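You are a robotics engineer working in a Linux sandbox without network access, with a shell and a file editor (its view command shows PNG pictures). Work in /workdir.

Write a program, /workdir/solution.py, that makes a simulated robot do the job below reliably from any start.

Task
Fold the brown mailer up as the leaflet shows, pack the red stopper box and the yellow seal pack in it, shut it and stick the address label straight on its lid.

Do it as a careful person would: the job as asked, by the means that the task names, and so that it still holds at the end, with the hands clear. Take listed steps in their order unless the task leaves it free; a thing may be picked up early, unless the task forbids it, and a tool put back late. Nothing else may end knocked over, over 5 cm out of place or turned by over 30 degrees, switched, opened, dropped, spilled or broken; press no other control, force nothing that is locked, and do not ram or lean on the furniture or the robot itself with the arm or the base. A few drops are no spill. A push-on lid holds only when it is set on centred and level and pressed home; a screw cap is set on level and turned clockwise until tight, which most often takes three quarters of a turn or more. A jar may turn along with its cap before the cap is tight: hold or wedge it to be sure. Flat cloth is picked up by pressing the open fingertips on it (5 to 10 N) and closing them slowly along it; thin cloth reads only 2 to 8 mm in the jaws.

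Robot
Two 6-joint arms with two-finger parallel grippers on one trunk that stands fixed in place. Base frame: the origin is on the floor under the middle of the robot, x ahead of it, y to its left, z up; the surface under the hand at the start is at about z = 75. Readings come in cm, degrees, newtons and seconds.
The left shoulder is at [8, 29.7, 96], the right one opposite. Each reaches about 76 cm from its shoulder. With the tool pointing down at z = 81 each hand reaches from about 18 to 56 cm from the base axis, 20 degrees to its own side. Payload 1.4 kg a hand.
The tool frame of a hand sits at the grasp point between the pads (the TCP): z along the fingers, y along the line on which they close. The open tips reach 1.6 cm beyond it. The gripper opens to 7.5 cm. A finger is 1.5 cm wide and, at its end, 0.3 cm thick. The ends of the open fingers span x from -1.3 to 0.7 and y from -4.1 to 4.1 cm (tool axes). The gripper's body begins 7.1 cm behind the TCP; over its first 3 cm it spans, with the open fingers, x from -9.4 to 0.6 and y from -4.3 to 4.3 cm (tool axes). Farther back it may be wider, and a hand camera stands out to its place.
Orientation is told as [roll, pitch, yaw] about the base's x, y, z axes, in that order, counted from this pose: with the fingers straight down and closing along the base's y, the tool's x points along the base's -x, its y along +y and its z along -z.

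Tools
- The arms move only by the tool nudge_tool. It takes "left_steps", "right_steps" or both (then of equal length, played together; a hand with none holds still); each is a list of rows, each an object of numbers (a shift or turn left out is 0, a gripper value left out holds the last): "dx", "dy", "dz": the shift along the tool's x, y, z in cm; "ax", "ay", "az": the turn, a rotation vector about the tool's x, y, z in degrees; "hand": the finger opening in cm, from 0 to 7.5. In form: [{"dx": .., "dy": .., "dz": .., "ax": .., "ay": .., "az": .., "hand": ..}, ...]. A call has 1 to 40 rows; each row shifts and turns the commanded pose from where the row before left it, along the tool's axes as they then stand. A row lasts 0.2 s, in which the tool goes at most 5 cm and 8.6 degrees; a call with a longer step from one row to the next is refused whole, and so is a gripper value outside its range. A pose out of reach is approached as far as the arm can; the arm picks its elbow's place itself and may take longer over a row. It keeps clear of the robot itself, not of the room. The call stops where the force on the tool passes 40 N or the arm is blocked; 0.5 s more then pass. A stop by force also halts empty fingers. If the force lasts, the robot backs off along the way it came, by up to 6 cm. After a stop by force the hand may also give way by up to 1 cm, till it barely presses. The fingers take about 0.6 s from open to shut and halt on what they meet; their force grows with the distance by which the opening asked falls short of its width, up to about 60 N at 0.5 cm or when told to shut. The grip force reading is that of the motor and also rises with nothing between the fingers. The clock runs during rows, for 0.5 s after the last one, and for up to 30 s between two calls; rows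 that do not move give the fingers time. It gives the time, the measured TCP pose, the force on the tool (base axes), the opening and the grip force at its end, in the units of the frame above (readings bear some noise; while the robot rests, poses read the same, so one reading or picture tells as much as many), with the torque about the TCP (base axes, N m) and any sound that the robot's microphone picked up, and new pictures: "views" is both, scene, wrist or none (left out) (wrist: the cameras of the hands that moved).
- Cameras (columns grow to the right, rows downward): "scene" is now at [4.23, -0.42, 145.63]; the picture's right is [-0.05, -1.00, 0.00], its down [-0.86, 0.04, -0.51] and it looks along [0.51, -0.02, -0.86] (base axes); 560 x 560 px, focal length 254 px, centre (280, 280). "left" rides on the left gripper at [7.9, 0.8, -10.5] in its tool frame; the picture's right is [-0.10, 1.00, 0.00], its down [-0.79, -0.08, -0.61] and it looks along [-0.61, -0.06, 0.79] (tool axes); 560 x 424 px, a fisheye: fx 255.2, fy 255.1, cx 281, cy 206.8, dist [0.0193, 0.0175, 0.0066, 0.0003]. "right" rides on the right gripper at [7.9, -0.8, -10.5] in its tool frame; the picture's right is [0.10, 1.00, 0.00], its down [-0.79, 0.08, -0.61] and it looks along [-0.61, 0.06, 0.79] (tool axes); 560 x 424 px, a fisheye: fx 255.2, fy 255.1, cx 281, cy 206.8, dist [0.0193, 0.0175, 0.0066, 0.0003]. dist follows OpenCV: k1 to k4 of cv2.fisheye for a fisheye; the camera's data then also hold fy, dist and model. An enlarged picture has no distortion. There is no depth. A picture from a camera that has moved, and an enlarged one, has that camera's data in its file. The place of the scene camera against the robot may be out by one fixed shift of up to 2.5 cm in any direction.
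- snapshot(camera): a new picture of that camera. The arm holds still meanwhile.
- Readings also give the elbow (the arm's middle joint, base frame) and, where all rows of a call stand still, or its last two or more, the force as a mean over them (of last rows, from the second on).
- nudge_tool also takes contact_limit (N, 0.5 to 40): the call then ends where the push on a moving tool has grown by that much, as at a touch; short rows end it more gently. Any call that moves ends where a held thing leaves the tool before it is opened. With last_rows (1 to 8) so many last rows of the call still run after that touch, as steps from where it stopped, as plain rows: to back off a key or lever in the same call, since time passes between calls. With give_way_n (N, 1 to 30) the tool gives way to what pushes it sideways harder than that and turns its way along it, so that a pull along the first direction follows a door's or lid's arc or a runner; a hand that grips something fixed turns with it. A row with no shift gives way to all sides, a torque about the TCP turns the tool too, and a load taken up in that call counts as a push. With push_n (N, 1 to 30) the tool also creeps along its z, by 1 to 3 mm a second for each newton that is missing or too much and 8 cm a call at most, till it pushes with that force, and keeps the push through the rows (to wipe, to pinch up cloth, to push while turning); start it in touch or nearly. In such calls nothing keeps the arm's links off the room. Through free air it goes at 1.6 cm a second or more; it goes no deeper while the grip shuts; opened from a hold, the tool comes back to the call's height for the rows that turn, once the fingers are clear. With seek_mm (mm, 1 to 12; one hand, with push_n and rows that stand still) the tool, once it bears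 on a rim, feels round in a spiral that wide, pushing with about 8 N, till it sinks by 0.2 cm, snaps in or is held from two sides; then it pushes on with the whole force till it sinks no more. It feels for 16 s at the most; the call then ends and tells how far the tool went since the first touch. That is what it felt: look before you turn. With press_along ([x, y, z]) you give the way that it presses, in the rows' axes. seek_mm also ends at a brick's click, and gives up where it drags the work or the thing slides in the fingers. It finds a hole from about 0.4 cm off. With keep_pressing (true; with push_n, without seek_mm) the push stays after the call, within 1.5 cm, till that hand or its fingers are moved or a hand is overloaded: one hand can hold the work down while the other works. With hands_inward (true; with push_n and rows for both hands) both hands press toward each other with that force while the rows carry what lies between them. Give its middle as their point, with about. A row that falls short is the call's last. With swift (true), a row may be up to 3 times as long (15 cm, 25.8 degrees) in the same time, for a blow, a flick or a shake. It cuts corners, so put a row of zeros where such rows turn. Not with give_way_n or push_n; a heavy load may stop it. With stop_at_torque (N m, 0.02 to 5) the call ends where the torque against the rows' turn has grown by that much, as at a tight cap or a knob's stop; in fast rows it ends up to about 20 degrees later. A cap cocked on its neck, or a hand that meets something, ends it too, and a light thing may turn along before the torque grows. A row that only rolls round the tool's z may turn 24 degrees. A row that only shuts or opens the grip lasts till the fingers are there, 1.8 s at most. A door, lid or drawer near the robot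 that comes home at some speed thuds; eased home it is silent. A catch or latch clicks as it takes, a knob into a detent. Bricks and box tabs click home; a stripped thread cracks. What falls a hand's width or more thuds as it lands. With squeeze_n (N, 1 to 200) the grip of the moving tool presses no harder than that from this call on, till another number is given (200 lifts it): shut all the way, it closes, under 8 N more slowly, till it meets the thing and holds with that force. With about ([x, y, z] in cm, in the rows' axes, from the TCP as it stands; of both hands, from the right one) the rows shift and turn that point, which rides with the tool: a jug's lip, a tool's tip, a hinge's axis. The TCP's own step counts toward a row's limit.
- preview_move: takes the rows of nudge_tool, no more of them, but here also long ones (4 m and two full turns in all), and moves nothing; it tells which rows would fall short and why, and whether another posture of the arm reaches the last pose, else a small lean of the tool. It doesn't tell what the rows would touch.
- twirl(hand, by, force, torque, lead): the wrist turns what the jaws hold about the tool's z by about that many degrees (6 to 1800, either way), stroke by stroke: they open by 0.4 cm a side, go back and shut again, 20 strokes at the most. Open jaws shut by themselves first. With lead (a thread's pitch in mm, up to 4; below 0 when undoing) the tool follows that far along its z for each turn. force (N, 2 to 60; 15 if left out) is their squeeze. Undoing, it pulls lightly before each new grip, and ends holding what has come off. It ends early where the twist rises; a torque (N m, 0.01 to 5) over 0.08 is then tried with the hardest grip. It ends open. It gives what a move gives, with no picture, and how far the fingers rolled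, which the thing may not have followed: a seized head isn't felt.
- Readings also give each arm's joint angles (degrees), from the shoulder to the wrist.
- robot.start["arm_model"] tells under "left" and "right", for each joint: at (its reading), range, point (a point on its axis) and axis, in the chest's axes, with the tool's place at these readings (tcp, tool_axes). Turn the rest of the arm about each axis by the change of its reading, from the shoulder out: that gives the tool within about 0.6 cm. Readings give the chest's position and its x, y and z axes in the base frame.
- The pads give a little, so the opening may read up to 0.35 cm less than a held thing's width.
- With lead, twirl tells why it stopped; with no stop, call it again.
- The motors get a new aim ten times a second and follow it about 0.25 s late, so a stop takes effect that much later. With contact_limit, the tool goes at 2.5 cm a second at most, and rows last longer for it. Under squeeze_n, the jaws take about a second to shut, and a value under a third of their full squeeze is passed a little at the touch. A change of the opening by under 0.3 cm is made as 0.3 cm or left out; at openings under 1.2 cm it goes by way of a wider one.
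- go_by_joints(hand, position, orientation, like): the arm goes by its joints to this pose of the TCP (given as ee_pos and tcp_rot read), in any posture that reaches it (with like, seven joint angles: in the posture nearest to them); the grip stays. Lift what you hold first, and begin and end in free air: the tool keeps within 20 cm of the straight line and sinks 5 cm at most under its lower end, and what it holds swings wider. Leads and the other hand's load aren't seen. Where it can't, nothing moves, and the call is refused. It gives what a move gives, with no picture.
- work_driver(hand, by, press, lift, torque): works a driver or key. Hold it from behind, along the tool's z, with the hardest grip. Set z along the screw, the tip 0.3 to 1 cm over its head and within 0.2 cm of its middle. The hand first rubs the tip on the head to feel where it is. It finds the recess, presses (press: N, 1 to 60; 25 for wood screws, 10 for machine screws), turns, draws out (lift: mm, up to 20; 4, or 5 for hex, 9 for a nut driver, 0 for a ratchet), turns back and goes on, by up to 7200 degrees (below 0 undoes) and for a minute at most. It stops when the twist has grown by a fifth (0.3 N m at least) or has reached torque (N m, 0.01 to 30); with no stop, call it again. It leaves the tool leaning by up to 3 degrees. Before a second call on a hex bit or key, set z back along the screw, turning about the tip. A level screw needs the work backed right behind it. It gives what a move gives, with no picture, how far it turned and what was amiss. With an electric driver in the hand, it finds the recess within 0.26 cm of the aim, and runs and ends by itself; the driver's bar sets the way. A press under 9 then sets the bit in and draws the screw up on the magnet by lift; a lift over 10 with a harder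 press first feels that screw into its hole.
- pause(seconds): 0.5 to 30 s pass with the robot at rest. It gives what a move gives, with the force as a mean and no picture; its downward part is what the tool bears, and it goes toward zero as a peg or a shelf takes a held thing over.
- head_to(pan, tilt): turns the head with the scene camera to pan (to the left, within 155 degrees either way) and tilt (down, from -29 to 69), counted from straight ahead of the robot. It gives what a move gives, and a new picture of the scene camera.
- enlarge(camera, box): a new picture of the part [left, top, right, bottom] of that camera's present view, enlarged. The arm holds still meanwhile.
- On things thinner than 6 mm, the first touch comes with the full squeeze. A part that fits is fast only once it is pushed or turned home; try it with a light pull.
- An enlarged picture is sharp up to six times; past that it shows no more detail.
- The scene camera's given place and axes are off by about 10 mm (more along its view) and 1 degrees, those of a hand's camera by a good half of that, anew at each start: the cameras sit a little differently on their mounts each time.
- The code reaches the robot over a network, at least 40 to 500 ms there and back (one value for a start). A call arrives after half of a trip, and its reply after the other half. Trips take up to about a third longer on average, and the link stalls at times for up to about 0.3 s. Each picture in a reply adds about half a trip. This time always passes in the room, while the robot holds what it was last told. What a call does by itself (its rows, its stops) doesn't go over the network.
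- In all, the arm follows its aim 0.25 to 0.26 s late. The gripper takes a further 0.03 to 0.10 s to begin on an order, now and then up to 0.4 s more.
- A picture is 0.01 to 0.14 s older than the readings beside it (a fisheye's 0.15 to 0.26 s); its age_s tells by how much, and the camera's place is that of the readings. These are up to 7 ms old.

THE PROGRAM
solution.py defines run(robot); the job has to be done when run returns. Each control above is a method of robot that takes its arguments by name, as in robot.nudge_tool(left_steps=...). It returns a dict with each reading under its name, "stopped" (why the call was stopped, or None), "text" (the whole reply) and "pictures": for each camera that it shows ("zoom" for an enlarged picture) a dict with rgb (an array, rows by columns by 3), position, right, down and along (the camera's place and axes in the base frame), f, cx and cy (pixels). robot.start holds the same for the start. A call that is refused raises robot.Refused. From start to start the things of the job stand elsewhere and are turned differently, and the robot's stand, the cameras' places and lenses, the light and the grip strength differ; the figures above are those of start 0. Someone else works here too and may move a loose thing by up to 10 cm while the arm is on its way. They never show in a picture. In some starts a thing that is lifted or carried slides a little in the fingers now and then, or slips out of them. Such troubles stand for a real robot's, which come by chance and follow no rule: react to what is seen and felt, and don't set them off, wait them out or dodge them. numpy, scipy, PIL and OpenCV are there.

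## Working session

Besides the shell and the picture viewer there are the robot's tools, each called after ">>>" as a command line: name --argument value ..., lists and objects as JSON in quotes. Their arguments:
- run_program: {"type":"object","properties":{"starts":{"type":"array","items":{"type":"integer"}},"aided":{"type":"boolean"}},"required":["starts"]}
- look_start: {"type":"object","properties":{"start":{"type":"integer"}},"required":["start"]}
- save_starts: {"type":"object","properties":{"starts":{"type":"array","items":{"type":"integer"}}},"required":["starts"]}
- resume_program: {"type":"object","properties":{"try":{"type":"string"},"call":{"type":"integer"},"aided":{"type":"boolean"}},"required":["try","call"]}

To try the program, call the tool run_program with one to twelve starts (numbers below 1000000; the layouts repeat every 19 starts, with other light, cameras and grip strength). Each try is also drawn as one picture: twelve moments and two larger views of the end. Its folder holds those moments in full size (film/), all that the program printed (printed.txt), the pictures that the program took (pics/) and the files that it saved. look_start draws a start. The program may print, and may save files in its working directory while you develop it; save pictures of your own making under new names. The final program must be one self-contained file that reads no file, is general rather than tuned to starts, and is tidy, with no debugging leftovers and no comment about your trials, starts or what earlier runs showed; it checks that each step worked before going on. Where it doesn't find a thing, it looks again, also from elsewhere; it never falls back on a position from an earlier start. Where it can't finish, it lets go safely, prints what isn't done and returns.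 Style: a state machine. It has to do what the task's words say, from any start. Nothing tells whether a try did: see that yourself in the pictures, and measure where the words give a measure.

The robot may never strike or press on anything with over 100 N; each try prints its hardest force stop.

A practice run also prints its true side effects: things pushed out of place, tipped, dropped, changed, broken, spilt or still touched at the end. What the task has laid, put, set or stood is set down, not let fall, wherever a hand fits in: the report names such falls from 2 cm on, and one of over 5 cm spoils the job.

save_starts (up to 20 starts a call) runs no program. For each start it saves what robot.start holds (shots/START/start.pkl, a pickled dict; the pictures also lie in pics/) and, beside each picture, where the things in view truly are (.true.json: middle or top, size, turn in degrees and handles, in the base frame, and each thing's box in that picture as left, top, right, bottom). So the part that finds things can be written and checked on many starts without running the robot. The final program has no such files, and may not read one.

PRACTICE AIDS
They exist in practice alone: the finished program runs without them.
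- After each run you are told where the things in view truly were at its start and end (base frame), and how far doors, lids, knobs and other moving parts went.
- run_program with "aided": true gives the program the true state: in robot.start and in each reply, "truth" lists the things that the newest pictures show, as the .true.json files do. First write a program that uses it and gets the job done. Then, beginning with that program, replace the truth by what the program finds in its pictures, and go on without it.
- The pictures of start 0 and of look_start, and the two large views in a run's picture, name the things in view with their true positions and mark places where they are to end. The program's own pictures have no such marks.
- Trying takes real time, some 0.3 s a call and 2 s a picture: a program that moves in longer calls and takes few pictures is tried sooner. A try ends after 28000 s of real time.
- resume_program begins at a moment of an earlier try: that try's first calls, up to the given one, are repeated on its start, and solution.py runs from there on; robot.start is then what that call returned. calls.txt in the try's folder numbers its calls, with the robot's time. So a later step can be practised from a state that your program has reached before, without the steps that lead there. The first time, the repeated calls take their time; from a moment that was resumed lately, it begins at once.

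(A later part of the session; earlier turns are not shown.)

```bash
cd /workdir/dev; ls; wc fin/*; cat b.sh; cat fin/a_core.py
```

```text
b.sh
blank.png
build.py
core.py
dry.py
e1.py
e2.py
e3.py
e4.py
exp0.py
f1.py
f2.py
f2_corner.py
f2_run31.py
f2_twohand.py
feas.py
fin
fitg.py
fitg2.py
fitk.py
flt.sh
fp.py
fuzz.py
geom.py
guard.py
ideal.py
lay.py
lg.sh
ls.sh
mc.sh
mcs.py
mk.py
mk1.py
mont.py
rd.py
rect.py
rep.py
rm.py
rooms.pkl
rooms19.pkl
rp.py
s1.py
s2.py
s3.py
sh.sh
sh2.sh
sim.py
t.sh
t3.py
t4.py
t_kin.py
tabs.py
top.py
vis.py
vt.py
vtest.py
wd.py
x1.py
x2.py
x3.py
   304   1725  11912 fin/a_core.py
   235   1563  12275 fin/b_shape.py
   151    866   7661 fin/c_arms.py
   266   1649  12399 fin/d_plan.py
   270   1747  15147 fin/e_eyes.py
   399   2709  18571 fin/f_moves.py
   739   3439  34726 fin/g_job.py
    34    261   2066 fin/z_dev.py
    36    215   2014 fin/z_run.py
  2434  14174 116771 total
#!/bin/bash
# b.sh [python statements that change _CFG]
cd /workdir/dev; python build.py fin/a_core.py fin/b_shape.py fin/c_arms.py fin/d_plan.py fin/e_eyes.py fin/f_moves.py fin/z_dev.py fin/g_job.py fin/z_run.py
[ -n "$1" ] && sed -i "s/^#CFG/_CFG.update($1)/" /workdir/solution.py; grep -n "^_CFG" /workdir/solution.py
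"""Fold the mailer, pack it, shut it and label it."""
import functools
import itertools
import re
from collections import Counter, namedtuple

import cv2
import numpy as np
from scipy import ndimage
from scipy.optimize import least_squares
from scipy.spatial import cKDTree
from scipy.spatial.distance import cdist
from scipy.spatial.transform import Rotation
from scipy.special import expit


class Trouble(Exception):
    """A step did not go as it should."""


Pose = namedtuple("Pose", "p R opening", defaults=(None,))

SIDE = {"left": 1, "right": -1}
OTHER = {"left": "right", "right": "left"}
DOWN = np.diag([-1.0, 1.0, -1.0])
EX, EY, EZ = np.eye(3)


def vec(*a):
    return np.array(a, float)


def unit(v):
    return np.asarray(v, float) / np.linalg.norm(v)


def turn(axis, degrees):
    return cv2.Rodrigues(np.asarray(axis, float) * np.radians(degrees))[0]


def rotvec(R):
    return Rotation.from_matrix(R).as_rotvec(degrees=True)


def from_rotvec(v):
    return Rotation.from_rotvec(v, degrees=True).as_matrix()


def from_rpy(rpy):
    return Rotation.from_euler("xyz", rpy, degrees=True).as_matrix() @ DOWN


def heading(v):
    return np.degrees(np.arctan2(v[1], v[0]))


def wrap(a):
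    return (a + 180.0) % 360.0 - 180.0


def axes(z, x):
    """Tool axes with the fingers along z and the tool's x as near to x as can be."""
    z = unit(z)
    x = unit(np.asarray(x, float) - z * np.dot(x, z))
    return np.column_stack([x, np.cross(z, x), z])


JOINT_LOW = vec(-148, -88, 2, -88, 2, -118)
JOINT_HIGH = vec(173, 118, 175, 88, 178, 118)


def joints_for(hand, p, R):
    """Joint angles that put the TCP at p with axes R, and the least room (degrees) to a limit."""
    s = SIDE[hand]
    w = p - 16.63 * R[:, 2] - 4.4 * R[:, 0] - vec(6, 30 * s, 96)
    az = np.arctan2(w[1], w[0])
    radial, lateral = vec(np.cos(az), np.sin(az), 0), vec(-np.sin(az), np.cos(az), 0)
    z = R[:, 2]
    q6 = np.arccos(np.clip(-s * z @ lateral, -1, 1))
    pitch = np.arctan2(z @ radial, z[2]) % (2 * np.pi)
    x0 = radial * np.cos(pitch) - EZ * np.sin(pitch)
    q7 = s * np.arctan2(-np.cross(x0, R[:, 0]) @ z, x0 @ R[:, 0])
    r, h = w @ radial - 2 - 7.4 * np.sin(pitch), w[2] - 7.4 * np.cos(pitch)
    upper, fore, bend = 26.4, np.hypot(24.5, 6), np.arctan2(6, 24.5)
    d = np.hypot(r, h)
    c = (d * d - upper ** 2 - fore ** 2) / (2 * upper * fore)
    elbow = np.arccos(np.clip(c, -1, 1))
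    q2 = np.arctan2(r, h) - np.arctan2(fore * np.sin(elbow), upper + fore * np.cos(elbow))
    q4 = elbow + bend
    q = np.degrees([-s * az, q2, q4, pitch - q2 - q4, q6, q7])
    room = min((q - JOINT_LOW).min(), (JOINT_HIGH - q).min(), (upper + fore - d) * 10)
    return q, room


def chain(hand, q):
    """Points on and axes of the six joints, and the TCP's place and axes."""
    s = SIDE[hand]
    steps = (vec(6, 30 * s, 96), vec(2, 0, 0), vec(0, 0, 26.4), vec(-6, 0, 24.5), vec(0, 0, 7.4), vec(0, 0, 0))
    hinges = (-s * EZ, EY, EY, EY, -s * EX, EY)
    p, R, points, dirs = np.zeros(3), np.eye(3), [], []
    for step, hinge, angle in zip(steps, hinges, q):
        p = p + R @ step
        points.append(p)
        dirs.append(R @ hinge)
        R = R @ turn(hinge, angle)
    return np.array(points), np.array(dirs), p + R @ vec(4.4, -16.63 * s, 0), R @ axes(-s * EY, EX)


def joint_axes(hand, pose):
    return chain(hand, joints_for(hand, pose.p, pose.R)[0])[1]


STIFFNESS = vec(80, 80, 80, 10, 10, 10)


def pushing(hand, pose, force, point):
    """The pose to ask for, so that the soft arm stands at pose and pushes with force at point."""
    q, _ = joints_for(hand, pose.p, pose.R)
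    points, dirs, p0, R0 = chain(hand, q)
    torque = np.cross(dirs, (point - points) / 100) @ force
    _, _, p1, R1 = chain(hand, q + np.degrees(torque / STIFFNESS))
    return Pose(pose.p + p1 - p0, R1 @ R0.T @ pose.R, pose.opening)


def swung(pose, centre, T):
    return Pose(centre + T @ (pose.p - centre), T @ pose.R, pose.opening)


def shifted(pose, shift):
    return pose._replace(p=pose.p + shift)


def opened(pose, opening):
    return pose._replace(opening=opening)


def backed(pose, distance):
    return shifted(pose, -distance * pose.R[:, 2])


TABLE = 75.0
DECK = (13.5, 84.0)
CARD = 0.25
TIP = vec(0, 0, 1.6)


def rectangle(u0, u1, v0, v1):
    return [(u0, v0), (u1, v0), (u1, v1), (u0, v1)]


def cut_out():
    """The blank's panels: parent, a point on the crease, its axis and the outline (u to the lid, v to the left)."""
    tuck = [(25.24, 8.25), (29.6, 8.25), (31.15, 7.6), (31.8, 6.05)]
    ear = [(6.45, 9.48), (6.45, 14.75), (6.8, 15.1), (11.4, 15.1), (12.8, 12.65), (13, 9.48)]
    wing = [(13.5, 8.7), (14.1, 10.7), (15.3, 12.2), (16.9, 13.7), (18.6, 14.85), (22.4, 14.85), (24.55, 8.7)]
    panels = {
        "base": (None, (0, 0), EX, rectangle(-6.15, 6.15, -9.83, 9.83)),
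        "front wall": ("base", (-6.15, 0), EY, rectangle(-13.15, -6.15, -9.48, 9.48)),
        "back wall": ("base", (6.15, 0), -EY, rectangle(6.15, 13.23, -9.48, 9.48)),
        "lid": ("back wall", (13.23, 0), -EY, rectangle(13.23, 25.24, -8.7, 8.7)),
        "tuck flap": ("lid", (25.24, 0), -EY, tuck + [(u, -v) for u, v in tuck[::-1]]),
    }
    for hand, s in SIDE.items():
        for name, parent, v0, outline in (
                ("front ear", "front wall", 9.48, [(-u, v) for u, v in ear]),
                ("back ear", "back wall", 9.48, ear),
                ("lid wing", "lid", 8.7, wing),
                ("outer wall", "base", 9.83, rectangle(-6.27, 6.27, 9.83, 16.92)),
                ("wall top", hand + " outer wall", 16.92, rectangle(-5.85, 5.85, 16.92, 17.6)),
                ("inner wall", hand + " wall top", 17.6, [(-5.85, 17.6), (5.85, 17.6), (5.55, 24.35), (-5.55, 24.35)])):
            panels[f"{hand} {name}"] = (parent, (0, s * v0), s * EX, [(u, s * v) for u, v in outline])
    return {name: (parent, vec(*point, 0), axis, np.c_[outline, np.zeros(len(outline))])
            for name, (parent, point, axis, outline) in panels.items()}


PANELS = cut_out()


def fill(outline, step=1.2):
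    """Points all over a flat outline."""
    low, high = outline.min(0), outline.max(0)
    grid = [(u, v, 0) for u in np.arange(low[0], high[0], step) for v in np.arange(low[1], high[1], step)]
    shape = outline[:, :2].astype(np.float32)
    inside = [p for p in grid if cv2.pointPolygonTest(shape, (float(p[0]), float(p[1])), False) > 0]
    rim = [np.linspace(a, b, int(np.linalg.norm(b - a) / step) + 2) for a, b in zip(outline, np.roll(outline, -1, 0))]
    return np.vstack([np.reshape(inside, (-1, 3))] + rim)


FILLED = {name: fill(panel[3]) for name, panel in PANELS.items()}


def placements(origin, M, angles):
    """For each panel, the turn and shift that take it from the flat blank into the room."""
    placed = {"base": (M, origin + M[:, 2] * CARD / 2)}
    for name, (parent, point, axis, _) in list(PANELS.items())[1:]:
        R, t = placed[parent]
        bend = turn(axis, angles.get(name, 0))
        placed[name] = (R @ bend, t + R @ (point - bend @ point))
    return placed


def block_points(centre, yaw, size):
    """Points on the top and the sides of a block that stands on the table."""
    a, b, height = size
    top = fill(np.c_[rectangle(-a / 2, a / 2, -b / 2, b / 2), np.zeros(4)], 1.5)
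    rim = top[(np.abs(top[:, 0]) > a / 2 - 0.01) | (np.abs(top[:, 1]) > b / 2 - 0.01)]
    points = np.vstack([top + EZ * height] + [rim + EZ * z for z in np.arange(1, height - 0.5, 1.5)])
    return points @ turn(EZ, yaw).T + vec(*centre[:2], TABLE)


@functools.lru_cache(maxsize=None)
def hand_balls(opening):
    """Balls (x, y, z, radius in tool axes) that cover the fingers, the body and the camera."""
    balls = []
    for s in (1, -1):
        for z, thick in ((1.2, 0.3), (0, 0.6), (-1.5, 0.9), (-3.2, 1.6), (-5, 2.4), (-7, 2.8)):
            radius = max(0.5, thick / 2)
            for x in np.linspace(0.6 - radius, z - 2.2 + radius, int((2.8 - z) / (1.6 * radius)) + 1):
                balls.append((x, s * (opening + thick) / 2, z, radius))
    balls += [(x, y, -9, 1.9) for x in np.linspace(-7.8, -1, 4) for y in (-2.8, 0, 2.8)]
    balls += [(-4.4, 0, z, 3.3) for z in (-12, -15)]
    balls += [(2, 0, -11, 1), (4, 0, -11, 1), (6, 0, -11, 1), (8.8, 0, -11.6, 2.6)]
    return np.array(balls)


def arm_balls(hand, q, opening):
    """Centres and radii of balls that cover the hand, the wrist and the arm, in this order."""
    points, _, p, R = chain(hand, q)
    balls = hand_balls(round(opening, 1))
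    links = [np.linspace(points[5], points[3], 3), np.linspace(points[3], points[2], 7)[1:],
             np.linspace(points[2], points[1], 7)[1:]]
    centres = np.vstack([p + balls[:, :3] @ R.T] + links)
    return centres, np.r_[balls[:, 3], [3.8] * 3, [3.7] * 12]


def pose_balls(hand, pose):
    return arm_balls(hand, joints_for(hand, pose.p, pose.R)[0], pose.opening or 0)


def gap(a, b):
    """The least distance between two sets of balls."""
    return (cdist(a[0], b[0]) - a[1][:, None] - b[1]).min()


def own_room(centres, radii, hand):
    """How far an arm's balls keep from the robot's deck, its shoulder and its own upper arm."""
    moving, size = centres[:-6], radii[:-6]
    dx, dz = moving[:, 0] - DECK[0], moving[:, 2] - DECK[1]
    deck = np.hypot(np.maximum(dx, 0), np.maximum(dz, 0)) + np.minimum(np.maximum(dx, dz), 0) - size
    fixed = np.vstack([centres[-6:], vec(6, 30 * SIDE[hand], 88)])
    arm = cdist(moving[:-6], fixed).min(1) - size[:-6] - 3.7
    return min(deck.min() - 2.5, arm.min() - 1)


class Obstacles:
    """What one arm has to keep clear of."""

    def __init__(self, hand, points, other_arm):
        self.hand, self.tree, self.other_arm = hand, cKDTree(points), other_arm

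    def room(self, q, opening):
        centres, radii = arm_balls(self.hand, q, opening)
        things = (self.tree.query(centres, distance_upper_bound=12)[0] - radii).min()
        table = (centres[:, 2] - radii).min() - TABLE
        arms = gap((centres, radii), self.other_arm) - 1.5
        return min(things, table, arms, own_room(centres, radii, self.hand), 8)

    def route(self, start, goal, opening, want=3.0):
        """Joint angles to pass on the way from start to goal, and by how much the route is too tight."""
        ends = [(q, chain(self.hand, q), self.room(q, opening)) for q in (start, goal)]

        def pinch(a, b, give_up):
            worst = 0
            steps = np.linspace(a, b, int(np.abs(b - a).max() / 4) + 3)
            for q in steps[np.argsort(np.abs(np.linspace(-1, 1, len(steps))))]:
                need = min([want] + [room - 0.3 + np.abs(q - end).max() / 12 for end, _, room in ends])
                worst = max(worst, need - self.room(q, opening))
                if worst >= give_up:
                    break
            return worst

        best, least = [start, goal], pinch(start, goal, np.inf)
        chance = np.random.default_rng(0)
        for attempt in range(150):
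            if least <= 0:
                break
            spread = 4 + attempt / 8
            vias = []
            for _, (_, _, p, R), _ in ends:
                shift = chance.normal(0, spread / 2, 3) + vec(0, SIDE[self.hand] * 0.4, 0.7) * spread
                q, room = joints_for(self.hand, p + shift - R[:, 2] * chance.uniform(0, spread), R)
                if room > 6 and chance.random() < 0.75:
                    vias.append(q)
            if len(vias) < 2 and attempt % 2:
                middle = np.mean([start, goal], 0) + chance.normal(0, 2 * spread, 6)
                vias = [np.clip(middle, JOINT_LOW + (8, 8, 40, 8, 8, 8), JOINT_HIGH - 8)]
            route, worst = [start] + vias + [goal], 0
            for a, b in zip(route, route[1:]):
                worst = max(worst, pinch(a, b, least))
                if worst >= least:
                    break
            else:
                best, least = route, worst
        return best, least
```

```bash
cd /workdir/dev; cat fin/b_shape.py fin/c_arms.py
```

```text
NAMES = list(PANELS)
CHAINS = {"base": []}
for _name in NAMES[1:]:
    CHAINS[_name] = CHAINS[PANELS[_name][0]] + [_name]


def panel_map(scale=10):
    """Which panel lies at each place of the flat blank."""
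    labels = np.full((80 * scale, 80 * scale), -1, np.int8)
    for i, name in enumerate(NAMES):
        cv2.fillPoly(labels, [np.round((PANELS[name][3][:, 1::-1] + 40) * scale).astype(np.int32)], i)
    return labels


def rim_samples(step=0.6):
    """Points along the panels' outlines: the panel, the place, and the directions along and out of the rim."""
    rows = []
    for i, name in enumerate(NAMES):
        outline = PANELS[name][3]
        for a, b in zip(outline, np.roll(outline, -1, 0)):
            along = unit(b - a)
            out = np.cross(along, EZ) * np.sign(np.cross(along, EZ) @ (a - outline.mean(0)))
            count = max(1, round(np.linalg.norm(b - a) / step))
            rows += [np.r_[i, a + (b - a) * (k + 0.5) / count, along, out] for k in range(count)]
    rows = np.array(rows)
    return rows[:, 0].astype(int), rows[:, 1:4], rows[:, 4:7], rows[:, 7:]


PANEL_MAP = panel_map()
RIM = rim_samples()


class View:
    """A picture, with the camera's place put right."""

    def __init__(self, picture, fix, arms=None, tint=None):
        R, shift = fix
        self.picture, self.arms = picture, arms
        self.position = R @ np.array(picture["position"]) + shift
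        self.axes = R @ np.column_stack([picture["right"], picture["down"], picture["along"]])
        self.f, self.centre = picture["f"], vec(picture["cx"] - 0.5, picture["cy"] - 0.5)
        self.logs = np.log(cv2.GaussianBlur(picture["rgb"].astype(np.float32), (0, 0), 0.8) + 6)
        self.light, hues = self.logs.mean(2), -np.diff(self.logs)
        self.tint = self.tint_of(hues) if tint is None else tint
        self.hues = hues - self.tint[0]
        self.brown = self.hues.sum(2) / self.tint[1]

    def tint_of(self, hues):
        """The hue of the gray table, and how much warmer the card is."""
        hues = self.sample(hues, ground((25, -25), (65, 32), 0.5)).reshape(-1, 2)
        warm = hues.sum(1)
        card = warm > np.percentile(warm, 10) + 0.35
        gray = np.median(hues[~card], 0)
        return gray, np.median(warm[card]) - gray.sum() if card.any() else 0.55

    def scale(self, point):
        """Pixels to the cm at a point."""
        return self.f / ((point - self.position) @ self.axes[:, 2])

    def project(self, points):
        local = (np.asarray(points, float) - self.position) @ self.axes
        if self.picture.get("model") != "fisheye":
            return local[..., :2] / local[..., 2:] * self.f + self.centre
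        off_axis = np.linalg.norm(local[..., :2], axis=-1, keepdims=True) + 1e-9
        angle = np.arctan2(off_axis, local[..., 2:])
        angle *= np.polyval([*self.picture["dist"][::-1], 1], angle ** 2)
        return local[..., :2] / off_axis * angle * self.f + self.centre

    def sample(self, image, points):
        pixels = self.project(points).astype(np.float32)
        return cv2.remap(image, pixels[..., 0], pixels[..., 1], cv2.INTER_LINEAR, borderMode=cv2.BORDER_REPLICATE)

    def shows(self, points):
        """Which points lie in the picture and are not hidden by the arms."""
        pixels = self.project(points)
        inside = ((pixels > 4) & (pixels < np.array(self.light.shape[::-1]) - 5)).all(1)
        inside &= points[:, 0] > DECK[0] + 2.5 + (DECK[1] - points[:, 2]) / 7
        inside &= np.linalg.norm(pixels - self.centre, axis=1) < 1.05 * self.f if "dist" in self.picture else True
        centres, radii = self.arms[0] - self.position, self.arms[1]
        rays = points - self.position
        far = np.linalg.norm(rays, axis=1, keepdims=True)
        depth = rays / far @ centres.T
        hidden = ((centres ** 2).sum(1) - depth ** 2 < radii ** 2) & (depth < far + 1) & (depth > radii + 3)
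        return inside & ~hidden.any(1)


class Shape:
    """The mailer in the room: the place and axes of its base and the angle of each crease."""

    def __init__(self, origin, M, angles):
        self.origin, self.M, self.angles = origin, M, dict(angles)
        placed = placements(origin, M, angles)
        self.R = np.array([placed[name][0] for name in NAMES])
        self.t = np.array([placed[name][1] for name in NAMES])

    def bent(self, changes):
        return Shape(self.origin, self.M, {**self.angles, **changes})

    def first_hit(self, eye, points):
        """The first panel on the line of sight to each point (or -1), and how far before the point it lies."""
        start = np.einsum("kji,kj->ki", self.R, eye - self.t)[:, None]
        rays = (points - eye) @ self.R
        share = -start[..., 2] / np.where(np.abs(rays[..., 2]) < 1e-6, 1e-6, rays[..., 2])
        cells = np.clip((start[..., :2] + rays[..., :2] * share[..., None] + 40) * 10 + 0.5, 0, 799).astype(int)
        hit = PANEL_MAP[cells[..., 0], cells[..., 1]] == np.arange(len(NAMES))[:, None]
        share = np.where(hit, share, 9)
        before = (1 - share.min(0)) * np.linalg.norm(points - eye, axis=1)
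        return np.where(hit.any(0), share.argmin(0), -1), before

    def edges(self, view):
        """The rim points that the picture should show: panel, place, direction across, and if on the outline."""
        panel = RIM[0]
        points, along, out = (np.einsum("nij,nj->ni", self.R[panel], x) for x in RIM[1:])
        points, normal = points + self.t[panel], self.R[panel, :, 2]
        across = np.cross(points - view.position, along)
        size = np.linalg.norm(across, axis=1, keepdims=True)
        across *= np.where((across * out).sum(1, keepdims=True) < 0, -1, 1) / size
        next_to, cover = self.first_hit(view.position, points + across * 0.1)
        beside, gap = self.first_hit(view.position, points + across * 0.45)
        outline = beside < 0
        level = (np.abs((self.R[beside, :, 2] * normal).sum(1)) > 0.9) & (np.abs(gap) < 0.6)
        spread = size[:, 0] / np.linalg.norm(points - view.position, axis=1)
        keep = np.where(outline, next_to < 0, ~level & (cover < 0.5) & (gap < 0.5) & bool(self.angles))
        keep &= (np.arange(len(points)) * 0.618 % 1 < spread) & view.shows(points)
        points = points + across * (outline * np.abs((across * normal).sum(1)) * CARD / 2)[:, None]
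        return panel[keep], points[keep], across[keep], outline[keep]

    def levers(self, panel, points, creases):
        """How the points move with a shift (cm) and a turn (degrees) of the whole, and with each crease."""
        moves = [np.broadcast_to(axis, points.shape) for axis in np.eye(3)]
        moves += [np.radians(np.cross(axis, points - self.origin)) for axis in np.eye(3)]
        for name in creases:
            i, (_, point, axis, _) = NAMES.index(name), PANELS[name]
            rides = np.array([name in CHAINS[other] for other in NAMES])[panel, None]
            moves.append(rides * np.radians(np.cross(self.R[i] @ axis, points - self.R[i] @ point - self.t[i])))
        return np.stack(moves, 1)


def evidence(view, points, across, outline, reach):
    """Offsets across the expected edges, and how much the picture looks like such an edge at each."""
    offsets = np.arange(-reach - 0.1, reach + 0.11, 0.05)
    line = points[:, None] + across[:, None] * offsets[:, None]
    brown, light = np.clip(view.sample(view.brown, line), 0, 1.1), view.sample(view.light, line)
    step = np.clip((brown[:, :-4] - brown[:, 4:]) / 0.5, 0, 1.3) * np.clip(brown[:, :-4] / 0.5, 0, 1)
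    shade = np.tanh(np.abs(light[:, :-4] - light[:, 4:]) / 0.25)
    shade *= np.clip(np.minimum(brown[:, :-4], brown[:, 4:]) / 0.3 - 1, 0, 1)
    return offsets[2:-2], np.where(outline[:, None], step, 0.7 * shade)


def support(view, shape, slack=0.15):
    """The sum over the expected edge points of how well the picture meets them, and their number."""
    panel, *edge = shape.edges(view)
    if not len(panel):
        return 0, 0
    return np.minimum(evidence(view, *edge, slack)[1].max(1), 1).sum(), len(panel)


def refine(view, shape, doubt, loose, widths=(0.6, 0.4, 0.25, 0.15, 0.1)):
    """Pull the shape onto the picture's edges.

    doubt tells how far the base may be shifted and turned, loose how far each crease may be off.
    Gives the new shape and the doubt that is left, in the same order.
    """
    prior = 1 / np.square(np.r_[doubt, list(loose.values())] + 1e-4)
    moved, known = np.zeros(len(prior)), np.diag(prior)
    for width in widths:
        panel, points, across, outline = shape.edges(view)
        if len(panel) < 8:
            break
        J = np.einsum("nkj,nj->nk", shape.levers(panel, points, loose), across)
        offsets, met = evidence(view, points, across, outline, 0.2 + 2.5 * width)
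        step = np.zeros(len(prior))
        for _ in range(6):
            pull = met ** 3 * np.exp(-0.5 * ((offsets - (J @ step)[:, None]) / width) ** 2)
            total = pull.sum(1) + 1e-9
            weight = total / (total + 0.8) / (0.25 + width) ** 2
            known = J.T * weight @ J + np.diag(prior)
            step = np.linalg.solve(known, J.T @ (weight * (pull @ offsets) / total) - prior * moved)
        moved += step
        angles = {name: shape.angles.get(name, 0) + change for name, change in zip(loose, step[6:])}
        shape = Shape(shape.origin + step[:3], from_rotvec(step[3:6]) @ shape.M, {**shape.angles, **angles})
    return shape, np.sqrt(np.diag(np.linalg.inv(known)))


def locate(view, shape, reach, turns):
    """The shift along the table and the turn at which the shape's outline covers the most brown card."""
    cell = 0.5
    half = 36 + reach
    grid = ground(shape.origin[:2] - half, shape.origin[:2] + half, cell)
    brown = view.sample(view.brown, grid)
    field = np.clip(brown * 2.5 - 1.25, -1, 1) * view.shows(grid.reshape(-1, 3)).reshape(brown.shape)
    best, size = (-np.inf, shape), round(72 / cell)
    for angle in turns:
        turned = Shape(shape.origin, turn(EZ, angle) @ shape.M, shape.angles)
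        mask = np.zeros((size, size), np.uint8)
        for name, R, t in zip(NAMES, turned.R, turned.t):
            rays = PANELS[name][3] @ R.T + t - view.position
            shadow = view.position + rays * (TABLE - view.position[2]) / rays[:, 2:] - shape.origin
            cv2.fillPoly(mask, [np.round((shadow[:, 1::-1] + 36) / cell * 8).astype(np.int32)], 1, shift=3)
        template = 2.0 * mask - cv2.dilate(mask, np.ones((11, 11), np.uint8))
        score = cv2.matchTemplate(field.astype(np.float32), template.astype(np.float32), cv2.TM_CCORR)
        shift = vec(*np.unravel_index(score.argmax(), score.shape)) * cell - reach
        worth = score.max() / np.abs(template).sum()
        if worth > best[0]:
            best = worth, Shape(shape.origin + vec(*shift, 0), turned.M, shape.angles)
    return best


def agreement(view, shape):
    met, count = support(view, shape)
    return met - 0.3 * count


def share_met(view, shape):
    met, count = support(view, shape)
    return met / max(count, 30)


def fit(view, shape, ranges, reach=5):
    """The shape that suits the picture best: near the given one, with some creases free within ranges."""
    steady = {name: 1.5 for name, angle in shape.angles.items() if abs(angle) > 8}
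    on_table = (1.5, 1.5, 0, 0, 0, 4)
    unsure = {**steady, **{name: (high - low) / 4 for name, (low, high) in ranges.items()}}
    starts = (shape, locate(view, shape, reach, range(-3 * reach, 3 * reach + 1, 3))[1])
    results = []
    for guess in starts:
        if results and np.linalg.norm(guess.origin - results[0][1].origin) < 0.5:
            break
        guess = Shape(*(lambda s: (s.origin, s.M))(refine(view, guess, on_table, unsure)[0]), shape.angles)
        for name, (low, high) in list(ranges.items()) * min(2, len(ranges)):
            trials = [guess.bent({name: angle}) for angle in np.arange(low, high + 1, 2.5)]
            guess = max(trials, key=lambda s: agreement(view, s) - abs(s.angles[name] - shape.angles.get(name, 0)) / 20)
        guess, doubt = refine(view, guess, on_table, {**steady, **dict.fromkeys(ranges, 4)}, (0.25, 0.15, 0.1))
        results.append((agreement(view, guess), guess, doubt))
    return max(results, key=lambda result: result[0])
def parking(hand):
    return Pose(vec(22, 40 * SIDE[hand], 100), DOWN, 0)


class Arms:
    """The two arms. Poses are true ones: what the motors read is put right by skew and offset."""

    def __init__(self, robot):
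        self.robot, self.now, self.clicks, self.unsure = robot, dict(robot.start), 0, set()
        self.skew = {hand: np.zeros(6) for hand in SIDE}
        self.offset = {hand: np.zeros(3) for hand in SIDE}
        self.told = {hand: self.reading(hand) for hand in SIDE}

    def call(self, name, **arguments):
        try:
            reply = getattr(self.robot, name)(**arguments)
        except self.robot.Refused as refusal:
            raise Trouble(f"the robot refused a call: {refusal}") from refusal
        self.now.update(reply)
        self.clicks += "click" in str(reply.get("heard"))
        return reply

    def reading(self, hand):
        return Pose(np.array(self.now[hand + "_ee_pos"], float), from_rpy(self.now[hand + "_tcp_rot"]))

    def opening(self, hand):
        return self.now[hand + "_opening"]

    def as_true(self, hand, pose, sign=1):
        twist = from_rotvec(sign * self.skew[hand] @ joint_axes(hand, pose))
        return Pose(pose.p + sign * self.offset[hand], twist @ pose.R, pose.opening)

    def as_read(self, hand, pose):
        return self.as_true(hand, pose, -1)

    def pose(self, hand):
        """Where the hand is."""
        return self.as_true(hand, self.reading(hand))

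    def aim(self, hand):
        """Where the hand was last told to be."""
        return opened(self.as_true(hand, self.told[hand]), None)

    def point(self, hand, offset):
        """Where a point that rides with the tool is now."""
        pose = self.pose(hand)
        return pose.p + pose.R @ offset

    def balls(self, hand):
        return pose_balls(hand, opened(self.pose(hand), self.opening(hand)))

    def cover(self):
        """Balls round all that the two arms may hide from a camera."""
        centres, radii = (np.concatenate(part) for part in zip(*map(self.balls, SIDE)))
        return centres, radii + np.where(radii > 3, 1.1, 0.3)

    def reaches(self, hand, pose, joints, body):
        """Whether the arm gets there with that many degrees to spare, and that clear of the robot's body."""
        q, room = joints_for(hand, *self.as_read(hand, pose)[:2])
        return room > joints and own_room(*arm_balls(hand, q, pose.opening or 0), hand) > body

    def rows(self, ways, speed, spin):
        """The rows that lead through the poses, and for each row the pose that it heads for."""
        rows, legs, last = {hand: [] for hand in ways}, [], dict(self.told)
        for leg, goals in enumerate(zip(*ways.values())):
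            steps = {hand: (goal.p - last[hand].p, rotvec(last[hand].R.T @ goal.R)) for hand, goal in zip(ways, goals)}
            count = int(np.ceil(max(max(1, np.linalg.norm(shift) / speed, np.linalg.norm(angle) / spin)
                                    for shift, angle in steps.values())))
            legs += [leg] * count
            for (hand, (shift, angle)), goal in zip(steps.items(), goals):
                for i in range(count):
                    R = last[hand].R @ from_rotvec(angle * i / count)
                    row = dict(zip(("dx", "dy", "dz", "ax", "ay", "az"), (np.r_[shift @ R, angle] / count).tolist()))
                    rows[hand].append(row if goal.opening is None else {**row, "hand": float(goal.opening)})
                last[hand] = goal
        return rows, legs

    def play(self, ways, speed, spin, options):
        length = max(map(len, ways.values()))
        ways = {hand: way + way[-1:] * (length - len(way)) for hand, way in ways.items()}
        rows, legs = self.rows(ways, speed, spin)
        for first in range(0, len(legs), 40):
            steps = {hand + "_steps": rows[hand][first:first + 40] for hand in ways}
            reply = self.call("nudge_tool", **steps, **options)
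            if any("out of reach" in key for key in reply):
                self.told.update({hand: self.reading(hand) for hand in ways})
                self.unsure.update(ways)
                raise Trouble("a pose was out of reach")
            if reply["stopped"]:
                # A stop makes both hands' measured poses their commanded ones.
                meant, self.told = self.told, {hand: self.reading(hand) for hand in SIDE}
                self.unsure.update(SIDE)
                row = re.search(r"row (\d+).*left the tool", reply["stopped"])
                if not row:
                    raise Trouble(reply["stopped"])
                leg = legs[min(first + max(int(row[1]) - 1, 0), len(legs) - 1)]
                rest = {hand: ways[hand][leg:] if hand in ways else [opened(meant[hand], None)] for hand in SIDE}
                return self.play(rest, speed, spin, {})
        self.told.update({hand: way[-1] for hand, way in ways.items()})

    def move(self, ways, speed=3.0):
        """Take each hand through its poses, in rows of at most speed (cm)."""
        ways = {hand: [self.as_read(hand, pose) for pose in way] for hand, way in ways.items()}
        self.play(ways, speed, min(7, 2 + 2.5 * speed), {})

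    def go(self, hand, *way, speed=3.0):
        self.move({hand: way}, speed)

    def grip(self, hand, opening, squeeze=200):
        """Move the fingers only."""
        self.play({hand: [opened(self.told[hand], opening)]}, 1, 1, {"squeeze_n": squeeze})

    def anchor(self, hand):
        """After a stop, give the arm its pose anew in the base frame, so that it is known again."""
        if hand in self.unsure:
            pose = self.told[hand]
            rpy = Rotation.from_matrix(pose.R @ DOWN).as_euler("xyz", degrees=True)
            before = self.reading(hand).p - pose.p
            self.call("go_by_joints", hand=hand, position=pose.p.tolist(), orientation=rpy.tolist(),
                      like=list(self.now[hand + "_joint angles"]))
            note("anchored", hand, before, self.reading(hand).p - pose.p, self.reading(OTHER[hand]).p - self.told[OTHER[hand]].p)
            self.unsure.discard(hand)

    def settle(self, hand, p, rounds=3):
        """Make up for the soft joints until the TCP stands at p. Gives by how much the aim lies off p."""
        for _ in range(rounds):
            error = p - self.pose(hand).p
            size = np.linalg.norm(error)
            if size < 0.25:
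                break
            self.go(hand, shifted(self.aim(hand), 0.9 * error * min(1, 3 / size)), speed=0.6)
        return self.aim(hand).p - p

    def way_to(self, hand, pose, points, want=3.0):
        """Poses that lead through free air to pose, clear of the points and of the other arm."""
        goal, room = joints_for(hand, pose.p, pose.R)
        if room < -6:
            raise Trouble(f"the {hand} hand cannot reach its place")
        start = joints_for(hand, *self.aim(hand)[:2])[0]
        opening = max(self.opening(hand) if pose.opening is None else pose.opening, 0)
        route, tight = Obstacles(hand, points, self.balls(OTHER[hand])).route(start, goal, opening, want)
        note("route", hand, len(route), round(tight, 1)) if tight > 0.3 or len(route) > 2 else 0
        way = []
        for a, b in zip(route, route[1:]):
            for count in itertools.count(max(1, int(np.abs(b - a).max() / 6))):
                leg = [Pose(*chain(hand, q)[2:], pose.opening) for q in np.linspace(a, b, count + 1)]
                if all(np.linalg.norm(m.p - n.p) < 2.95 and np.linalg.norm(rotvec(m.R.T @ n.R)) < 6.8
                       for m, n in zip(leg, leg[1:])):
                    break
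            way += leg[1:]
        return way[:-1] + [pose]
```

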